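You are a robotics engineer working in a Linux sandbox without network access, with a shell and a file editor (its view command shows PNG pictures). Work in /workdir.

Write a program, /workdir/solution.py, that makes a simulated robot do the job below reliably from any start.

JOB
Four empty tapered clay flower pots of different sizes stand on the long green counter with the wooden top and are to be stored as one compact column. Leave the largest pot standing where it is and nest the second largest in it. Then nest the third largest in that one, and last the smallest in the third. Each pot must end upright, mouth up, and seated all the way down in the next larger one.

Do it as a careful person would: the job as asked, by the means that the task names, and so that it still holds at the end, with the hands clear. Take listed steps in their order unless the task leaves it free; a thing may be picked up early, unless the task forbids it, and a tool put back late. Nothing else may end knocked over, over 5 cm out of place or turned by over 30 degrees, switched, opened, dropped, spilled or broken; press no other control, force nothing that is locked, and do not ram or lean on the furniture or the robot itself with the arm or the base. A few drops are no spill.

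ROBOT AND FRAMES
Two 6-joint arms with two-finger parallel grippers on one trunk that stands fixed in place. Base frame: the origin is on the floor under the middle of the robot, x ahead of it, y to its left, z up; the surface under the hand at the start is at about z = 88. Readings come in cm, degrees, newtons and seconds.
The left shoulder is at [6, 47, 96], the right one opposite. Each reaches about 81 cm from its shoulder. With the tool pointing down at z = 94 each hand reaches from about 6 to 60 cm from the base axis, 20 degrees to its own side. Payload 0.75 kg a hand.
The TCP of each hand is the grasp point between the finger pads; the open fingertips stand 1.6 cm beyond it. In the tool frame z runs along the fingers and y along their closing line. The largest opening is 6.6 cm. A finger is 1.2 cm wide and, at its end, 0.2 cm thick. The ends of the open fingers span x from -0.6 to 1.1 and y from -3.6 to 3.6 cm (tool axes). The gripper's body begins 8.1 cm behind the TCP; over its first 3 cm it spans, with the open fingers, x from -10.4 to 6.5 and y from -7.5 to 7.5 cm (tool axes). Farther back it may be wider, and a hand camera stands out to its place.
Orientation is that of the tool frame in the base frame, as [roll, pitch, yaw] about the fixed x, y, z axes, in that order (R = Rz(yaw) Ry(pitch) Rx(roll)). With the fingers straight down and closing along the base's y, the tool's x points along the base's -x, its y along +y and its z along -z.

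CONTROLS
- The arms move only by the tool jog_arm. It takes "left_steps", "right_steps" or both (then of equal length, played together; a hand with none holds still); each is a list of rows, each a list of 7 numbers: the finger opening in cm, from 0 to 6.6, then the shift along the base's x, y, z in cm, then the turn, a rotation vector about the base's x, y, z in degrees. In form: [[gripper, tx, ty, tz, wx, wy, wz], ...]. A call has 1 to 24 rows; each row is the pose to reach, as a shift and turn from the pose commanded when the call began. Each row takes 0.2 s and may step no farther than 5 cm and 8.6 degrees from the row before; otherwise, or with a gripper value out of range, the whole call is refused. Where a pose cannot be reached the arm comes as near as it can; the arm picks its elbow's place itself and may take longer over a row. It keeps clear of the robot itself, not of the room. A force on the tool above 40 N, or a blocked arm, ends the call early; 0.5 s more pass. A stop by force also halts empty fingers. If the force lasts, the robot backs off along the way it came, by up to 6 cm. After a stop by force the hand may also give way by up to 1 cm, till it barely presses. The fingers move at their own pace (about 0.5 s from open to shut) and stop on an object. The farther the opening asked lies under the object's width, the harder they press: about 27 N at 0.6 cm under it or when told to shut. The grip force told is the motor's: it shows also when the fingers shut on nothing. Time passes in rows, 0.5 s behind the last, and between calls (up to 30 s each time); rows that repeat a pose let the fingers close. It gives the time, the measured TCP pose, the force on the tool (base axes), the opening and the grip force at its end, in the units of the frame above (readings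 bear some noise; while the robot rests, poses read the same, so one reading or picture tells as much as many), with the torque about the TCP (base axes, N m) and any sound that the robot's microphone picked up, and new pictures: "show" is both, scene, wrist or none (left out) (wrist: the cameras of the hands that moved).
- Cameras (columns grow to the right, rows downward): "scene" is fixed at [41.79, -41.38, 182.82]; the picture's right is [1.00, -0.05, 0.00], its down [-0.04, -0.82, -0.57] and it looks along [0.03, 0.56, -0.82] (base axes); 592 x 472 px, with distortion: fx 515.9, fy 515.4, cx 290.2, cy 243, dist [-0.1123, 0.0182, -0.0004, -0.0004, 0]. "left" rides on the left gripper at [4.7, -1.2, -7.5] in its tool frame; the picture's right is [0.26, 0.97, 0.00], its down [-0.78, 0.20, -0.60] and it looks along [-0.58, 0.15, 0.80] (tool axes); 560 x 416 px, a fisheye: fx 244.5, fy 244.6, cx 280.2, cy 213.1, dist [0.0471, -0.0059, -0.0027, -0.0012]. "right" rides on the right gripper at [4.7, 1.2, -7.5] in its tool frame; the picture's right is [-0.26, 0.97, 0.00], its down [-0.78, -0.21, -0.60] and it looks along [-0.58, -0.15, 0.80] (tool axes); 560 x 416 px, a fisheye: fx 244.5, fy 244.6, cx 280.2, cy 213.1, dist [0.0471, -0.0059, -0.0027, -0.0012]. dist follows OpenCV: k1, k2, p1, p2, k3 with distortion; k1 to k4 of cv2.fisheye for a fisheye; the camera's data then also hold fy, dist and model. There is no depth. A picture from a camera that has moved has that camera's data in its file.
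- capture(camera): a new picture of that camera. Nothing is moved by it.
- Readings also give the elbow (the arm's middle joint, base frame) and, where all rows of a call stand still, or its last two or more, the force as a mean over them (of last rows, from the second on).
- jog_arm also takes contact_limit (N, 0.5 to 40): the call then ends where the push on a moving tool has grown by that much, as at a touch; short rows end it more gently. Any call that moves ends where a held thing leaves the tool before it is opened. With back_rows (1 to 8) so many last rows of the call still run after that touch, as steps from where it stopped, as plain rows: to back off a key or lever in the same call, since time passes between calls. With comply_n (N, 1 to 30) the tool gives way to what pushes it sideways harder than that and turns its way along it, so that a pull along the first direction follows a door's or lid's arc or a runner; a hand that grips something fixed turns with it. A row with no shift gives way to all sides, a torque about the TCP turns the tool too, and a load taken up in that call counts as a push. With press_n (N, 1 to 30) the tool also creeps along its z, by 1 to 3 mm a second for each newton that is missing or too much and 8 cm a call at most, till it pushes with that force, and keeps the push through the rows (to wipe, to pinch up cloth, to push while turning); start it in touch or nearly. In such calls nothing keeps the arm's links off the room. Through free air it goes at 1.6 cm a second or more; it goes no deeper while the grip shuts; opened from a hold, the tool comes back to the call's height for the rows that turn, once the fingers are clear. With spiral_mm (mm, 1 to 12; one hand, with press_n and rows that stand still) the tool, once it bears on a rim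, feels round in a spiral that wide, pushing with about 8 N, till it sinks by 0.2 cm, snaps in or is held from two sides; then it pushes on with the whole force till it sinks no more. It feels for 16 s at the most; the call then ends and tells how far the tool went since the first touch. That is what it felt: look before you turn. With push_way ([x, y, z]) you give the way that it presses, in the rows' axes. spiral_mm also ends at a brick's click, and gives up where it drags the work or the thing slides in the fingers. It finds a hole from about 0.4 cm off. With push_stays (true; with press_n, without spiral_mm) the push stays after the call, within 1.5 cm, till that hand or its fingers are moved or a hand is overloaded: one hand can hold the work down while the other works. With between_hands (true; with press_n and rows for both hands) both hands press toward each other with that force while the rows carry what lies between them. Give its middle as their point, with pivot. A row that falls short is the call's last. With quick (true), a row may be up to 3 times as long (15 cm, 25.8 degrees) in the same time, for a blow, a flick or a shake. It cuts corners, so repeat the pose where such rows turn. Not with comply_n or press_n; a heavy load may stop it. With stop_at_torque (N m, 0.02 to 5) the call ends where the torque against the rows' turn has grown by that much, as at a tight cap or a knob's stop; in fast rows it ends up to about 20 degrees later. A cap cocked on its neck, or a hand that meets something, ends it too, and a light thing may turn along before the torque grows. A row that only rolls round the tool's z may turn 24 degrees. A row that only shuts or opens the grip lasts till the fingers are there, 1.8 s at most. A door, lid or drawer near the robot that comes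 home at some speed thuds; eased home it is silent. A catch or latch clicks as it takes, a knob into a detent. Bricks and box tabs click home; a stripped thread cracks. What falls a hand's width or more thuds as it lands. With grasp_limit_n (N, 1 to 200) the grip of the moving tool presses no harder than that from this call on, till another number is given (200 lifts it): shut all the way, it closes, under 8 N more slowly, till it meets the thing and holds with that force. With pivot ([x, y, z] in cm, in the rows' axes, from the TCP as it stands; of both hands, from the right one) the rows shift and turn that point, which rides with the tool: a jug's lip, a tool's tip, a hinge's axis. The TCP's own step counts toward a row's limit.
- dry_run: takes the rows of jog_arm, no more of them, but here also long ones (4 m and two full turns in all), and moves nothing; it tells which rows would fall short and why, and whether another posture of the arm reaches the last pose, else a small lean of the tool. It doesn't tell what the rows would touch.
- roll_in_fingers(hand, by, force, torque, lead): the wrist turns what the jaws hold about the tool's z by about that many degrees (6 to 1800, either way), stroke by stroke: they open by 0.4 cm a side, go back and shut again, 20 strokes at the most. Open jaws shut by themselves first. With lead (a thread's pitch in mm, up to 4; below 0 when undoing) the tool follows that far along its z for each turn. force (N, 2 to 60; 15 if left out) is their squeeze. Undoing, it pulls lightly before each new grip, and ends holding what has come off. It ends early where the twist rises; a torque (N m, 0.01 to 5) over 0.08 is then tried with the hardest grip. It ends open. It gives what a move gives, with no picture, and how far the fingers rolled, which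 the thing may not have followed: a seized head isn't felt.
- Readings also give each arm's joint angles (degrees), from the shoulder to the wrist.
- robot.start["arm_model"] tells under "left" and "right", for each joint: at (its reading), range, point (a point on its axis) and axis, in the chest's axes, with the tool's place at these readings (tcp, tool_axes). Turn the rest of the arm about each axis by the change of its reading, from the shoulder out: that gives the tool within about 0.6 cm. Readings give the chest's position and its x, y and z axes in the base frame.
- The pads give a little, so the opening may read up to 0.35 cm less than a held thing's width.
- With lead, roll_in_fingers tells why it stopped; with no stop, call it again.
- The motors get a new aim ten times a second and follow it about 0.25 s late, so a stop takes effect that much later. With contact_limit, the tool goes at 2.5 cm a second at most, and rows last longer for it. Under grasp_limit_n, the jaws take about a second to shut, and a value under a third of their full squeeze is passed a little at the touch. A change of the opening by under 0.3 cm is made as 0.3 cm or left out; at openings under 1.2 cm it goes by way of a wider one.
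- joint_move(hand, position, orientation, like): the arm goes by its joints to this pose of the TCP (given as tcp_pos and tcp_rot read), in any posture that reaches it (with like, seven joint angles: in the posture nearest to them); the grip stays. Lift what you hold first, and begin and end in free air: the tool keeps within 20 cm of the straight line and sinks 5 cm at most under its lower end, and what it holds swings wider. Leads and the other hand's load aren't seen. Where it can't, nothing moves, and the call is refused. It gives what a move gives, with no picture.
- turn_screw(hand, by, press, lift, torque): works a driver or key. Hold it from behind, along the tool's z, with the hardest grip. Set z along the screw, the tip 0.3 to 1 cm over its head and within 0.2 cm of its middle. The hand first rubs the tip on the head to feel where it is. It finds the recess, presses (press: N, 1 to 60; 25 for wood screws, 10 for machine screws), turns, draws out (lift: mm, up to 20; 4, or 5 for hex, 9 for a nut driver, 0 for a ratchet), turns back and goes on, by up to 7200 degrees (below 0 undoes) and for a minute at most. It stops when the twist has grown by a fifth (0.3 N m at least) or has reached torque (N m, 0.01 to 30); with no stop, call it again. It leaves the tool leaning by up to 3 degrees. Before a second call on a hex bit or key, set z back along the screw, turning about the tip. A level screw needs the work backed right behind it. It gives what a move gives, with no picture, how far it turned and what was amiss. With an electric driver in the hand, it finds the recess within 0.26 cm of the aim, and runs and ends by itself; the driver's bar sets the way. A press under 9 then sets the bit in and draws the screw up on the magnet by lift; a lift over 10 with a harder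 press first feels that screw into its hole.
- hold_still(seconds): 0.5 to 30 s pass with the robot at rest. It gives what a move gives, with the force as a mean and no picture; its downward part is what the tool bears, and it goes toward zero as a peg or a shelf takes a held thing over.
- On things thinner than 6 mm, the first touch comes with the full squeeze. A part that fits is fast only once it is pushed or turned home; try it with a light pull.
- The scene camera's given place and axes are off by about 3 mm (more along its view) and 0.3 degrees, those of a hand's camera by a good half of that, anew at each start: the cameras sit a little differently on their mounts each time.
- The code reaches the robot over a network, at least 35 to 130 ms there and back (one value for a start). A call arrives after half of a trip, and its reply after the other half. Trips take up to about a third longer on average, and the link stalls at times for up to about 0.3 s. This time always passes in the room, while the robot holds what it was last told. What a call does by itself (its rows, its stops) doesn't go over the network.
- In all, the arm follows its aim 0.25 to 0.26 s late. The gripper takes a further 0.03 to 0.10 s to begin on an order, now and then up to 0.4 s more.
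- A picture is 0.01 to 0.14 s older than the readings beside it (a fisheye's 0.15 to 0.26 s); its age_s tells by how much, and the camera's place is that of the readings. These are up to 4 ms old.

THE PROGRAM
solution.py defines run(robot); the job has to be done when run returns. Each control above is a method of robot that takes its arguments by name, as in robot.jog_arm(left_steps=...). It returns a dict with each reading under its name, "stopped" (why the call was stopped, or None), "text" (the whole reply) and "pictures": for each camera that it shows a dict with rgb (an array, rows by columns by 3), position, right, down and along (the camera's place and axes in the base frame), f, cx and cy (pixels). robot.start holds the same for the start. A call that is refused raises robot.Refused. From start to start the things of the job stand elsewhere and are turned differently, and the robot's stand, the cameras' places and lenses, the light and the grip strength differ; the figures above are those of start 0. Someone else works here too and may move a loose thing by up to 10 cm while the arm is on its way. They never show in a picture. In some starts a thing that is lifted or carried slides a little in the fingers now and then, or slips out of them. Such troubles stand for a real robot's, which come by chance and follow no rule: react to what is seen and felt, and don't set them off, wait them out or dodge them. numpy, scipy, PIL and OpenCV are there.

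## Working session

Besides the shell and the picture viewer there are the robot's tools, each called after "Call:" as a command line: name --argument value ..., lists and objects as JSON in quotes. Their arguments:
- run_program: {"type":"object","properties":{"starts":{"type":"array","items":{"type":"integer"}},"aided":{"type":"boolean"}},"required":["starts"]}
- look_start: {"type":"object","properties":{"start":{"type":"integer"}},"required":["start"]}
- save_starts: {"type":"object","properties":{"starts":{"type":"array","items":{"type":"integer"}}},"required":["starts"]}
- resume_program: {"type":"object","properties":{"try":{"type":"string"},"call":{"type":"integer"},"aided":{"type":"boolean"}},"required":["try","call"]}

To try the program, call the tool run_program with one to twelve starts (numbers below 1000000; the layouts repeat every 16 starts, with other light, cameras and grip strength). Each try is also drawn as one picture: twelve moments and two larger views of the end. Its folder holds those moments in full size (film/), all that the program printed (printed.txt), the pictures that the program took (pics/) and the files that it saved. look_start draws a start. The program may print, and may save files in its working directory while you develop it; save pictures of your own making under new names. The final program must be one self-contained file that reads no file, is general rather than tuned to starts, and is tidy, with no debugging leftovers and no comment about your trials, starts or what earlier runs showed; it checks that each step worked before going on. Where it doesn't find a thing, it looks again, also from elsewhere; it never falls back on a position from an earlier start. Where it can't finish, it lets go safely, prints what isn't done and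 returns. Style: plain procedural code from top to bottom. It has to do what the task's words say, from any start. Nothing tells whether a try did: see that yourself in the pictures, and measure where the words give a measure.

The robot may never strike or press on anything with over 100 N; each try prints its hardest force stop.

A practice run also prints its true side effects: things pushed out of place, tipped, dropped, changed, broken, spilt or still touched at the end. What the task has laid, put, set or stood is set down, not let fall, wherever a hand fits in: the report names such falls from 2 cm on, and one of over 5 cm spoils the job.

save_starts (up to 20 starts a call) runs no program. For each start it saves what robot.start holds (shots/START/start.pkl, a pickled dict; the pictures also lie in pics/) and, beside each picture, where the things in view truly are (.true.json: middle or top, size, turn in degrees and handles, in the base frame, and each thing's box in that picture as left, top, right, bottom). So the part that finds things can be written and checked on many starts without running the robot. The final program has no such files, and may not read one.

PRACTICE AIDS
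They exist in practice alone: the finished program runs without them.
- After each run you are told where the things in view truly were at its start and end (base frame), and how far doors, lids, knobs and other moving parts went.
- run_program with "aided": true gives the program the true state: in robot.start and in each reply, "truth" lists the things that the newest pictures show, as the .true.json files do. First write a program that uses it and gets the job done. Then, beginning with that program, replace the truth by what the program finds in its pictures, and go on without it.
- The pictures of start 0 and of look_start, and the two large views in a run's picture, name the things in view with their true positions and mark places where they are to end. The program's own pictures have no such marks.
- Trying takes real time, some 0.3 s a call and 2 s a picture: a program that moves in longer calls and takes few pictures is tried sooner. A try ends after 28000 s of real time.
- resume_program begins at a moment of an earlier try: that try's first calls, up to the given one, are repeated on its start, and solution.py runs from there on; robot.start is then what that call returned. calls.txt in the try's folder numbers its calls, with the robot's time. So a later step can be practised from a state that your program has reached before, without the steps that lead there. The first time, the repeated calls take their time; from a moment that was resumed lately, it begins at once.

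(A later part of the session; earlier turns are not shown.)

Call:
run_program --starts '[2,9,10,11,12,14,15,16,17,18]' --aided true

```text
start 2: the program ran to its end; ended at 192 s after 126 calls; force stops 0; side effects: none; picture: runs/019_start2/film.png
truly, at the start (base frame, cm): clay pot middle [34.2, 8.9, 92.0], turned 96.0 degrees; clay pot middle [65.6, -35.4, 91.1], turned -61.0 degrees; clay pot top [34.2, 8.9, 88.5], turned 96.0 degrees; clay pot middle [47.5, -32.4, 90.7], turned 107.0 degrees; clay pot top [65.6, -35.4, 88.5], turned -61.0 degrees; batter jug middle [41.9, 39.8, 93.0], turned 30.0 degrees; waffle iron lid middle [52.8, 67.0, 98.0], turned to -0.0 degrees (shut 0.0, open 105.0); clay pot middle [53.8, -7.7, 92.9], turned 18.0 degrees; waffle iron middle [54.5, 67.0, 92.7], turned -90.0 degrees
truly, at the end (base frame, cm): clay pot middle [54.4, -7.1, 92.9], turned 72.0 degrees; clay pot top [54.4, -7.1, 88.5], turned 27.0 degrees; clay pot middle [54.4, -7.1, 92.6], turned -63.0 degrees; clay pot top [54.4, -7.1, 89.4], turned 72.0 degrees; clay pot middle [54.4, -7.1, 93.9], turned 117.0 degrees; clay pot top [54.4, -7.1, 89.9], turned -63.0 degrees; batter jug middle [41.9, 39.8, 93.0], turned 30.0 degrees; waffle iron lid middle [52.8, 67.0, 98.0], turned to -0.0 degrees (shut 0.0, open 105.0); kettle lid middle [60.1, -68.5, 109.5], turned to -0.0 degrees (shut 0.0, open 82.0); waffle iron middle [54.5, 67.0, 92.7], turned -90.0 degrees; slice of bread middle [37.4, -78.0, 88.7]; kettle switch middle [50.4, -73.7, 91.8], turned to 0.0 degrees (shut 0.0, open 14.0); kettle middle [60.0, -71.3, 99.4], turned -90.0 degrees
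truly, parts that move: waffle iron lid turns from 0 (shut) to 105 (open) degrees: -0 at the start, -0 to -0 on the way, -0 at the end; kettle lid turns from 0 (shut) to 82 (open) degrees: -0 at the start, -0 to -0 on the way, -0 at the end; kettle switch turns from 0 (shut) to 14 (open) degrees: 0 at the start, 0 to 0 on the way, 0 at the end; coffee mill crank turns from 0 (shut) to 360 (open) degrees: 0 at the start, 0 to 0 on the way, 0 at the end; Bougies drawer slides from 0 (shut) to 409 (open) mm: 0 at the start, 0 to 0 on the way, 0 at the end; Bouchons drawer slides from 0 (shut) to 409 (open) mm: 0 at the start, 0 to 0 on the way, 0 at the end; Serviettes drawer slides from 0 (shut) to 409 (open) mm: 0 at the start, 0 to 0 on the way, 0 at the end; Moules drawer slides from 0 (shut) to 409 (open) mm: 0 at the start, 0 to 0 on the way, 0 at the end

start 9: the program ran to its end; ended at 263 s after 162 calls; force stops 0; side effects: none; picture: runs/019_start9/film.png
truly, at the start (base frame, cm): clay pot middle [28.4, 22.9, 92.0], turned -5.0 degrees; clay pot middle [59.9, -18.3, 91.1], turned 87.0 degrees; clay pot top [28.4, 22.9, 88.5], turned -5.0 degrees; clay pot middle [36.5, -1.6, 90.7], turned 126.0 degrees; clay pot top [59.9, -18.3, 88.5], turned 87.0 degrees; clay pot middle [54.0, 6.4, 92.9], turned -35.0 degrees; coffee mill crank middle [65.5, -13.8, 109.5], turned to 0.0 degrees (shut 0.0, open 360.0)
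truly, at the end (base frame, cm): clay pot middle [53.8, 7.1, 92.9], turned 7.0 degrees; clay pot top [53.8, 7.0, 88.5], turned -38.0 degrees; clay pot middle [53.8, 7.1, 92.6], turned -173.0 degrees; clay pot top [53.8, 7.1, 89.4], turned 7.0 degrees; clay pot middle [53.8, 7.0, 94.0], turned -173.0 degrees; clay pot top [53.8, 7.1, 89.9], turned -173.0 degrees; kettle lid middle [55.1, -48.5, 109.5], turned to -0.0 degrees (shut 0.0, open 82.0); slice of bread middle [32.4, -58.0, 88.7]; batter jug middle [36.9, 59.8, 93.0], turned 30.0 degrees; kettle switch middle [45.3, -53.7, 91.8], turned to 0.0 degrees (shut 0.0, open 14.0); kettle middle [55.0, -51.3, 99.4], turned -90.0 degrees; slice of bread middle [32.4, -73.0, 88.7]; kettle base middle [55.0, -48.2, 89.1], turned -90.0 degrees; cream jug middle [62.6, 52.6, 94.0], turned 10.0 degrees
truly, parts that move: coffee mill crank turns from 0 (shut) to 360 (open) degrees: 0 at the start, 0 to 0 on the way, 0 at the end; Bouchons drawer slides from 0 (shut) to 409 (open) mm: 0 at the start, 0 to 0 on the way, 0 at the end; kettle lid turns from 0 (shut) to 82 (open) degrees: -0 at the start, -0 to -0 on the way, -0 at the end; Bougies drawer slides from 0 (shut) to 409 (open) mm: 0 at the start, 0 to 0 on the way, 0 at the end; kettle switch turns from 0 (shut) to 14 (open) degrees: 0 at the start, 0 to 0 on the way, 0 at the end; Moules drawer slides from 0 (shut) to 409 (open) mm: 0 at the start, 0 to 0 on the way, 0 at the end; Serviettes drawer slides from 0 (shut) to 409 (open) mm: 0 at the start, 0 to 0 on the way, 0 at the end

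start 10: the program ran to its end; ended at 367 s after 231 calls; force stops 0; side effects: none; picture: runs/019_start10/film.png
truly, at the start (base frame, cm): clay pot middle [42.0, 9.2, 92.0], turned -125.0 degrees; clay pot middle [72.7, -15.3, 91.1], turned 154.0 degrees; clay pot top [42.0, 9.2, 88.5], turned -125.0 degrees; clay pot middle [55.8, -15.9, 90.7], turned 131.0 degrees; clay pot top [72.7, -15.3, 88.5], turned 154.0 degrees; clay pot middle [60.0, 5.7, 92.9], turned -175.0 degrees
truly, at the end (base frame, cm): clay pot middle [59.9, 5.2, 92.9], turned -92.0 degrees; clay pot top [59.9, 5.2, 88.5], turned 178.0 degrees; clay pot middle [59.9, 5.2, 92.6], turned 178.0 degrees; clay pot top [59.8, 5.2, 89.4], turned -92.0 degrees; clay pot middle [59.9, 5.2, 93.9], turned -137.0 degrees; clay pot top [59.9, 5.2, 89.9], turned 178.0 degrees; slice of bread middle [42.4, -58.0, 88.7]; kettle switch middle [55.3, -53.7, 91.8], turned to 0.0 degrees (shut 0.0, open 14.0); kettle lid middle [65.1, -48.5, 109.5], turned to -0.0 degrees (shut 0.0, open 82.0); slice of bread middle [42.4, -73.0, 88.7]; kettle middle [65.0, -51.3, 99.4], turned -90.0 degrees; kettle base middle [65.0, -48.2, 89.1], turned -90.0 degrees
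truly, parts that move: kettle lid turns from 0 (shut) to 82 (open) degrees: -0 at the start, -0 to -0 on the way, -0 at the end; coffee mill crank turns from 0 (shut) to 360 (open) degrees: 0 at the start, 0 to 0 on the way, 0 at the end; kettle switch turns from 0 (shut) to 14 (open) degrees: 0 at the start, 0 to 0 on the way, 0 at the end; Bougies drawer slides from 0 (shut) to 409 (open) mm: 0 at the start, 0 to 0 on the way, 0 at the end; Moules drawer slides from 0 (shut) to 409 (open) mm: 0 at the start, 0 to 0 on the way, 0 at the end; Bouchons drawer slides from 0 (shut) to 409 (open) mm: 0 at the start, 0 to 0 on the way, 0 at the end

start 11: the program ran to its end; ended at 237 s after 150 calls; force stops 0; side effects: none; picture: runs/019_start11/film.png
truly, at the start (base frame, cm): clay pot middle [34.3, 8.6, 92.0], turned 1.0 degrees; clay pot middle [55.6, -20.2, 91.1], turned 134.0 degrees; clay pot top [34.3, 8.6, 88.5], turned 1.0 degrees; clay pot middle [35.7, -8.3, 90.7], turned 39.0 degrees; clay pot top [55.6, -20.2, 88.5], turned 134.0 degrees; batter jug middle [41.9, 54.8, 93.0], turned 30.0 degrees; clay pot middle [52.9, 2.9, 92.9], turned 11.0 degrees; coffee mill crank middle [70.6, -18.8, 109.5], turned to 0.0 degrees (shut 0.0, open 360.0)
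truly, at the end (base frame, cm): clay pot middle [52.8, 3.1, 92.9], turned 46.0 degrees; clay pot top [52.8, 3.1, 88.5], turned 1.0 degrees; clay pot middle [52.8, 3.1, 92.6], turned 136.0 degrees; clay pot top [52.8, 3.1, 89.4], turned 46.0 degrees; clay pot middle [52.8, 3.1, 94.0], turned 91.0 degrees; clay pot top [52.8, 3.1, 89.9], turned 136.0 degrees; batter jug middle [41.9, 54.8, 93.0], turned 30.0 degrees; slice of bread middle [37.4, -63.0, 88.7]; kettle lid middle [60.1, -53.5, 109.5], turned to -0.0 degrees (shut 0.0, open 82.0); kettle switch middle [50.4, -58.7, 91.8], turned to 0.0 degrees (shut 0.0, open 14.0); kettle middle [60.0, -56.3, 99.4], turned -90.0 degrees; kettle base middle [60.0, -53.2, 89.1], turned -90.0 degrees; slice of bread middle [37.4, -78.0, 88.7]
truly, parts that move: coffee mill crank turns from 0 (shut) to 360 (open) degrees: 0 at the start, 0 to 0 on the way, 0 at the end; kettle lid turns from 0 (shut) to 82 (open) degrees: -0 at the start, -0 to -0 on the way, -0 at the end; Bougies drawer slides from 0 (shut) to 409 (open) mm: 0 at the start, 0 to 0 on the way, 0 at the end; kettle switch turns from 0 (shut) to 14 (open) degrees: 0 at the start, 0 to 0 on the way, 0 at the end; Bouchons drawer slides from 0 (shut) to 409 (open) mm: 0 at the start, 0 to 0 on the way, 0 at the end; Moules drawer slides from 0 (shut) to 409 (open) mm: 0 at the start, 0 to 0 on the way, 0 at the end

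start 12: the program ran to its end; ended at 233 s after 148 calls; force stops 0; side effects: none; picture: runs/019_start12/film.png
truly, at the start (base frame, cm): clay pot middle [29.8, 20.4, 92.0], turned 89.0 degrees; clay pot top [45.0, 6.1, 88.5], turned 110.0 degrees; clay pot middle [49.5, -16.7, 91.1], turned -134.0 degrees; clay pot top [29.8, 20.4, 88.5], turned 89.0 degrees; clay pot middle [28.7, -6.3, 90.7], turned -138.0 degrees; kettle lid middle [55.1, -58.5, 109.5], turned to -0.0 degrees (shut 0.0, open 82.0); clay pot middle [45.0, 6.1, 92.9], turned 110.0 degrees; kettle switch middle [45.3, -63.7, 91.8], turned to 0.0 degrees (shut 0.0, open 14.0); slice of bread middle [32.4, -68.0, 88.7]; kettle middle [55.0, -61.3, 99.4], turned -90.0 degrees; kettle base middle [55.0, -58.2, 89.1], turned -90.0 degrees; coffee mill crank middle [65.5, -23.8, 109.5], turned to 0.0 degrees (shut 0.0, open 360.0); slice of bread middle [32.4, -83.0, 88.7]
truly, at the end (base frame, cm): clay pot middle [44.9, 5.9, 92.9], turned 99.0 degrees; clay pot top [44.9, 5.9, 88.5], turned 99.0 degrees; clay pot middle [44.9, 5.9, 92.6], turned -81.0 degrees; clay pot top [44.9, 5.8, 89.4], turned 99.0 degrees; clay pot middle [44.9, 5.9, 94.0], turned -126.0 degrees; clay pot top [44.9, 5.9, 89.9], turned -81.0 degrees; kettle lid middle [55.1, -58.5, 109.5], turned to -0.0 degrees (shut 0.0, open 82.0); kettle switch middle [45.3, -63.7, 91.8], turned to 0.0 degrees (shut 0.0, open 14.0); slice of bread middle [32.4, -68.0, 88.7]; kettle middle [55.0, -61.3, 99.4], turned -90.0 degrees; kettle base middle [55.0, -58.2, 89.1], turned -90.0 degrees; slice of bread middle [32.4, -83.0, 88.7]; coffee mill crank middle [65.5, -23.8, 109.5], turned to 0.0 degrees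 (shut 0.0, open 360.0)
truly, parts that move: kettle lid turns from 0 (shut) to 82 (open) degrees: -0 at the start, -0 to -0 on the way, -0 at the end; kettle switch turns from 0 (shut) to 14 (open) degrees: 0 at the start, 0 to 0 on the way, 0 at the end; coffee mill crank turns from 0 (shut) to 360 (open) degrees: 0 at the start, 0 to 0 on the way, 0 at the end; waffle iron lid turns from 0 (shut) to 105 (open) degrees: -0 at the start, -0 to -0 on the way, -0 at the end; Bougies drawer slides from 0 (shut) to 409 (open) mm: 0 at the start, 0 to 0 on the way, 0 at the end; Bouchons drawer slides from 0 (shut) to 409 (open) mm: 0 at the start, 0 to 0 on the way, 0 at the end; Serviettes drawer slides from 0 (shut) to 409 (open) mm: 0 at the start, 0 to 0 on the way, 0 at the end; Moules drawer slides from 0 (shut) to 409 (open) mm: 0 at the start, 0 to 0 on the way, 0 at the end

start 14: the program ran to its end; ended at 103 s after 58 calls; force stops 0; side effects: clay pot tipped; picture: runs/019_start14/film.png
truly, at the start (base frame, cm): clay pot middle [43.5, 9.3, 92.0], turned 173.0 degrees; clay pot top [48.0, -4.6, 88.5], turned 90.0 degrees; clay pot middle [54.1, -21.8, 91.1], turned 129.0 degrees; clay pot top [43.5, 9.3, 88.5], turned 173.0 degrees; clay pot middle [29.8, -22.5, 90.7], turned 175.0 degrees; clay pot top [54.1, -21.8, 88.5], turned 129.0 degrees; batter jug middle [36.9, 49.8, 93.0], turned 30.0 degrees; clay pot middle [48.0, -4.6, 92.9], turned 90.0 degrees; waffle iron lid middle [47.8, 77.0, 98.0], turned to -0.0 degrees (shut 0.0, open 105.0); cream jug middle [62.6, 42.6, 94.0], turned 10.0 degrees; coffee mill crank middle [65.6, -23.8, 109.5], turned to 0.0 degrees (shut 0.0, open 360.0); waffle iron middle [49.5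, 77.0, 92.7], turned -90.0 degrees
truly, at the end (base frame, cm): clay pot middle [44.5, 8.4, 91.6], turned 154.0 degrees; clay pot top [47.9, -4.3, 88.5], turned 100.0 degrees; clay pot middle [54.1, -21.8, 91.1], turned 129.0 degrees; clay pot top [43.2, 5.1, 90.8], turned 154.0 degrees; clay pot middle [29.8, -22.5, 90.7], turned 175.0 degrees; clay pot top [54.1, -21.8, 88.5], turned 129.0 degrees; batter jug middle [36.9, 49.8, 93.0], turned 30.0 degrees; kettle lid middle [55.1, -58.5, 109.5], turned to -0.0 degrees (shut 0.0, open 82.0); kettle switch middle [45.4, -63.7, 91.8], turned to 0.0 degrees (shut 0.0, open 14.0); slice of bread middle [32.4, -68.0, 88.7]; kettle middle [55.0, -61.3, 99.4], turned -90.0 degrees; kettle base middle [55.0, -58.2, 89.1], turned -90.0 degrees; waffle iron lid middle [47.8, 77.0, 98.0], turned to -0.0 degrees (shut 0.0, open 105.0); cream jug middle [62.6, 42.6, 94.0], turned 10.0 degrees; slice of bread middle [32.4, -83.0, 88.7]; coffee mill crank middle [65.6, -23.8, 109.5], turned to 0.0 degrees (shut 0.0, open 360.0)
truly, parts that move: waffle iron lid turns from 0 (shut) to 105 (open) degrees: -0 at the start, -0 to -0 on the way, -0 at the end; coffee mill crank turns from 0 (shut) to 360 (open) degrees: 0 at the start, 0 to 0 on the way, 0 at the end; Bougies drawer slides from 0 (shut) to 409 (open) mm: 0 at the start, 0 to 0 on the way, 0 at the end; kettle lid turns from 0 (shut) to 82 (open) degrees: -0 at the start, -0 to -0 on the way, -0 at the end; Moules drawer slides from 0 (shut) to 409 (open) mm: 0 at the start, 0 to 0 on the way, 0 at the end; Bouchons drawer slides from 0 (shut) to 409 (open) mm: 0 at the start, 0 to 0 on the way, 0 at the end; kettle switch turns from 0 (shut) to 14 (open) degrees: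 0 at the start, 0 to 0 on the way, 0 at the end
Not done: the pots of 9 cm, 7 cm, 6 cm are not nested.

start 15: the program ran to its end; ended at 252 s after 176 calls; force stops 0; side effects: none; picture: runs/019_start15/film.png
truly, at the start (base frame, cm): clay pot middle [32.3, 6.8, 92.0], turned 70.0 degrees; clay pot top [45.5, -12.3, 88.5], turned -23.0 degrees; clay pot middle [68.2, -17.5, 91.1], turned -28.0 degrees; clay pot top [32.3, 6.8, 88.5], turned 70.0 degrees; clay pot middle [32.6, -18.0, 90.7], turned 6.0 degrees; clay pot top [68.2, -17.5, 88.5], turned -28.0 degrees; batter jug middle [36.9, 39.8, 93.0], turned 30.0 degrees; clay pot middle [45.5, -12.3, 92.9], turned -23.0 degrees; waffle iron lid middle [47.8, 67.0, 98.0], turned to -0.0 degrees (shut 0.0, open 105.0); waffle iron middle [49.5, 67.0, 92.7], turned -90.0 degrees; cream jug middle [62.6, 32.6, 94.0], turned 10.0 degrees
truly, at the end (base frame, cm): clay pot middle [45.7, -12.3, 92.9], turned 60.0 degrees; clay pot top [45.7, -12.3, 88.5], turned -30.0 degrees; clay pot middle [45.7, -12.3, 92.6], turned -30.0 degrees; clay pot top [45.7, -12.3, 89.4], turned 60.0 degrees; clay pot middle [45.7, -12.3, 94.0], turned -30.0 degrees; clay pot top [45.7, -12.3, 89.9], turned -30.0 degrees; batter jug middle [36.9, 39.8, 93.0], turned 30.0 degrees; waffle iron lid middle [47.8, 67.0, 98.0], turned to -0.0 degrees (shut 0.0, open 105.0); kettle lid middle [55.1, -68.5, 109.5], turned to -0.0 degrees (shut 0.0, open 82.0); waffle iron middle [49.5, 67.0, 92.7], turned -90.0 degrees; kettle switch middle [45.3, -73.7, 91.8], turned to 0.0 degrees (shut 0.0, open 14.0); kettle middle [55.0, -71.3, 99.4], turned -90.0 degrees; slice of bread middle [32.4, -78.0,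 88.7]; coffee mill crank middle [65.5, -33.8, 109.5], turned to 0.0 degrees (shut 0.0, open 360.0); kettle base middle [55.0, -68.2, 89.1], turned -90.0 degrees; cream jug middle [62.6, 32.6, 94.0], turned 10.0 degrees
truly, parts that move: waffle iron lid turns from 0 (shut) to 105 (open) degrees: -0 at the start, -0 to -0 on the way, -0 at the end; coffee mill crank turns from 0 (shut) to 360 (open) degrees: 0 at the start, 0 to 0 on the way, 0 at the end; Bougies drawer slides from 0 (shut) to 409 (open) mm: 0 at the start, 0 to 0 on the way, 0 at the end; Bouchons drawer slides from 0 (shut) to 409 (open) mm: 0 at the start, 0 to 0 on the way, 0 at the end; Serviettes drawer slides from 0 (shut) to 409 (open) mm: 0 at the start, 0 to 0 on the way, 0 at the end; waffle iron switch turns from 0 (shut) to 48 (open) degrees: 0 at the start, 0 to 0 on the way, 0 at the end; Moules drawer slides from 0 (shut) to 409 (open) mm: 0 at the start, 0 to 0 on the way, 0 at the end; kettle lid turns from 0 (shut) to 82 (open) degrees: -0 at the start, -0 to -0 on the way, -0 at the end

start 16: the program ran to its end; ended at 286 s after 170 calls; force stops 0; side effects: none; picture: runs/019_start16/film.png
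truly, at the start (base frame, cm): clay pot middle [38.8, 6.1, 92.0], turned 137.0 degrees; clay pot middle [67.5, -15.3, 91.1], turned -100.0 degrees; clay pot top [38.8, 6.1, 88.5], turned 137.0 degrees; clay pot middle [43.6, -11.6, 90.7], turned -49.0 degrees; clay pot top [67.5, -15.3, 88.5], turned -100.0 degrees; clay pot middle [58.9, 3.8, 92.9], turned 113.0 degrees
truly, at the end (base frame, cm): clay pot middle [58.3, 4.1, 92.9], turned 150.0 degrees; clay pot top [58.3, 4.1, 88.5], turned 105.0 degrees; clay pot middle [58.3, 4.1, 92.6], turned -75.0 degrees; clay pot top [58.3, 4.1, 89.4], turned 150.0 degrees; clay pot middle [58.3, 4.1, 93.9], turned -30.0 degrees; clay pot top [58.3, 4.0, 89.9], turned -75.0 degrees; batter jug middle [41.9, 54.8, 93.0], turned 30.0 degrees; slice of bread middle [37.4, -63.0, 88.7]; kettle lid middle [60.1, -53.5, 109.5], turned to -0.0 degrees (shut 0.0, open 82.0); kettle switch middle [50.3, -58.7, 91.8], turned to 0.0 degrees (shut 0.0, open 14.0); kettle middle [60.0, -56.3, 99.4], turned -90.0 degrees; kettle base middle [60.0, -53.2, 89.1], turned -90.0 degrees; slice of bread middle [37.4, -78.0, 88.7]
truly, parts that move: kettle lid turns from 0 (shut) to 82 (open) degrees: -0 at the start, -0 to -0 on the way, -0 at the end; kettle switch turns from 0 (shut) to 14 (open) degrees: 0 at the start, 0 to 0 on the way, 0 at the end; coffee mill crank turns from 0 (shut) to 360 (open) degrees: 0 at the start, 0 to 0 on the way, 0 at the end; Bougies drawer slides from 0 (shut) to 409 (open) mm: 0 at the start, 0 to 0 on the way, 0 at the end; Bouchons drawer slides from 0 (shut) to 409 (open) mm: 0 at the start, 0 to 0 on the way, 0 at the end; Moules drawer slides from 0 (shut) to 409 (open) mm: 0 at the start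, 0 to 0 on the way, 0 at the end

start 17: the program ran to its end; ended at 199 s after 132 calls; force stops 0; side effects: none; picture: runs/019_start17/film.png
truly, at the start (base frame, cm): clay pot middle [29.2, -0.5, 92.0], turned 57.0 degrees; clay pot middle [55.9, -26.6, 91.1], turned -19.0 degrees; clay pot top [29.2, -0.5, 88.5], turned 57.0 degrees; clay pot middle [36.6, -26.7, 90.7], turned 53.0 degrees; clay pot top [55.9, -26.6, 88.5], turned -19.0 degrees; batter jug middle [36.9, 39.8, 93.0], turned 30.0 degrees; waffle iron lid middle [47.8, 67.0, 98.0], turned to -0.0 degrees (shut 0.0, open 105.0); coffee mill crank middle [65.5, -33.8, 109.5], turned to 0.0 degrees (shut 0.0, open 360.0); waffle iron switch middle [38.3, 73.0, 91.2], turned to 0.0 degrees (shut 0.0, open 48.0); waffle iron middle [49.5, 67.0, 92.7], turned -90.0 degrees; clay pot middle [50.3, -6.0, 92.9], turned 122.0 degrees; cream jug middle [62.6, 32.6, 94.0], turned 10.0 degrees
truly, at the end (base frame, cm): clay pot middle [49.8, -5.6, 92.9], turned -14.0 degrees; clay pot top [49.8, -5.6, 88.5], turned 121.0 degrees; clay pot middle [49.8, -5.6, 92.6], turned -14.0 degrees; clay pot top [49.8, -5.6, 89.4], turned -14.0 degrees; clay pot middle [49.8, -5.6, 93.9], turned 76.0 degrees; clay pot top [49.8, -5.6, 89.9], turned -14.0 degrees; batter jug middle [36.9, 39.8, 93.0], turned 30.0 degrees; waffle iron lid middle [47.8, 67.0, 98.0], turned to -0.0 degrees (shut 0.0, open 105.0); kettle lid middle [55.1, -68.5, 109.5], turned to -0.0 degrees (shut 0.0, open 82.0); waffle iron switch middle [38.3, 73.0, 91.2], turned to 0.0 degrees (shut 0.0, open 48.0); waffle iron middle [49.5, 67.0, 92.7], turned -90.0 degrees; kettle switch middle [45.3, -73.7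, 91.8], turned to 0.0 degrees (shut 0.0, open 14.0); kettle middle [55.0, -71.3, 99.4], turned -90.0 degrees; slice of bread middle [32.4, -78.0, 88.7]; coffee mill crank middle [65.5, -33.8, 109.5], turned to 0.0 degrees (shut 0.0, open 360.0); kettle base middle [55.0, -68.2, 89.1], turned -90.0 degrees
truly, parts that move: waffle iron lid turns from 0 (shut) to 105 (open) degrees: -0 at the start, -0 to -0 on the way, -0 at the end; coffee mill crank turns from 0 (shut) to 360 (open) degrees: 0 at the start, 0 to 0 on the way, 0 at the end; waffle iron switch turns from 0 (shut) to 48 (open) degrees: 0 at the start, 0 to 0 on the way, 0 at the end; Bougies drawer slides from 0 (shut) to 409 (open) mm: 0 at the start, 0 to 0 on the way, 0 at the end; kettle lid turns from 0 (shut) to 82 (open) degrees: -0 at the start, -0 to -0 on the way, -0 at the end; Bouchons drawer slides from 0 (shut) to 409 (open) mm: 0 at the start, 0 to 0 on the way, 0 at the end; Serviettes drawer slides from 0 (shut) to 409 (open) mm: 0 at the start, 0 to 0 on the way, 0 at the end; Moules drawer slides from 0 (shut) to 409 (open) mm: 0 at the start, 0 to 0 on the way, 0 at the end

start 18: the program ran to its end; ended at 415 s after 237 calls; force stops 0; side effects: clay pot tipped; picture: runs/019_start18/film.png
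truly, at the start (base frame, cm): clay pot middle [34.2, 8.9, 92.0], turned 96.0 degrees; clay pot top [53.8, -7.7, 88.5], turned 18.0 degrees; clay pot middle [65.6, -35.4, 91.1], turned -61.0 degrees; clay pot top [34.2, 8.9, 88.5], turned 96.0 degrees; clay pot middle [47.5, -32.4, 90.7], turned 107.0 degrees; clay pot top [65.6, -35.4, 88.5], turned -61.0 degrees; batter jug middle [41.9, 39.8, 93.0], turned 30.0 degrees; waffle iron lid middle [52.8, 67.0, 98.0], turned to -0.0 degrees (shut 0.0, open 105.0); clay pot middle [53.8, -7.7, 92.9], turned 18.0 degrees; waffle iron middle [54.5, 67.0, 92.7], turned -90.0 degrees; coffee mill crank middle [70.5, -33.8, 109.5], turned to 0.0 degrees (shut 0.0, open 360.0)
truly, at the end (base frame, cm): clay pot middle [53.6, -7.9, 92.9], turned 106.0 degrees; clay pot top [53.5, -7.9, 88.5], turned 16.0 degrees; clay pot middle [51.9, -39.6, 90.8], turned 42.0 degrees; clay pot top [53.6, -8.0, 89.4], turned 106.0 degrees; clay pot middle [47.5, -32.4, 90.7], turned 107.0 degrees; clay pot top [50.3, -37.5, 90.2], turned 42.0 degrees; batter jug middle [41.9, 39.8, 93.0], turned 30.0 degrees; waffle iron lid middle [52.8, 67.0, 98.0], turned to -0.0 degrees (shut 0.0, open 105.0); kettle lid middle [60.1, -68.5, 109.5], turned to -0.0 degrees (shut 0.0, open 82.0); slice of bread middle [37.4, -78.0, 88.7]; waffle iron middle [54.5, 67.0, 92.7], turned -90.0 degrees; kettle switch middle [50.3, -73.7, 91.8], turned to 0.0 degrees (shut 0.0, open 14.0); kettle middle [60.0, -71.3, 99.4], turned -90.0 degrees; coffee mill crank middle [70.5, -33.8, 109.5], turned to 0.0 degrees (shut 0.0, open 360.0)
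truly, parts that move: waffle iron lid turns from 0 (shut) to 105 (open) degrees: -0 at the start, -0 to -0 on the way, -0 at the end; coffee mill crank turns from 0 (shut) to 360 (open) degrees: 0 at the start, 0 to 0 on the way, 0 at the end; kettle lid turns from 0 (shut) to 82 (open) degrees: -0 at the start, -0 to -0 on the way, -0 at the end; kettle switch turns from 0 (shut) to 14 (open) degrees: 0 at the start, 0 to 0 on the way, 0 at the end; Bougies drawer slides from 0 (shut) to 409 (open) mm: 0 at the start, 0 to 0 on the way, 0 at the end; Bouchons drawer slides from 0 (shut) to 409 (open) mm: 0 at the start, 0 to 0 on the way, 0 at the end; Moules drawer slides from 0 (shut) to 409 (open) mm: 0 at the start, 0 to 0 on the way, 0 at the end; Serviettes drawer slides from 0 (shut) to 409 (open) mm: 0 at the start, 0 to 0 on the way, 0 at the end
Not done: the pots of 7 cm, 6 cm are not nested.
```

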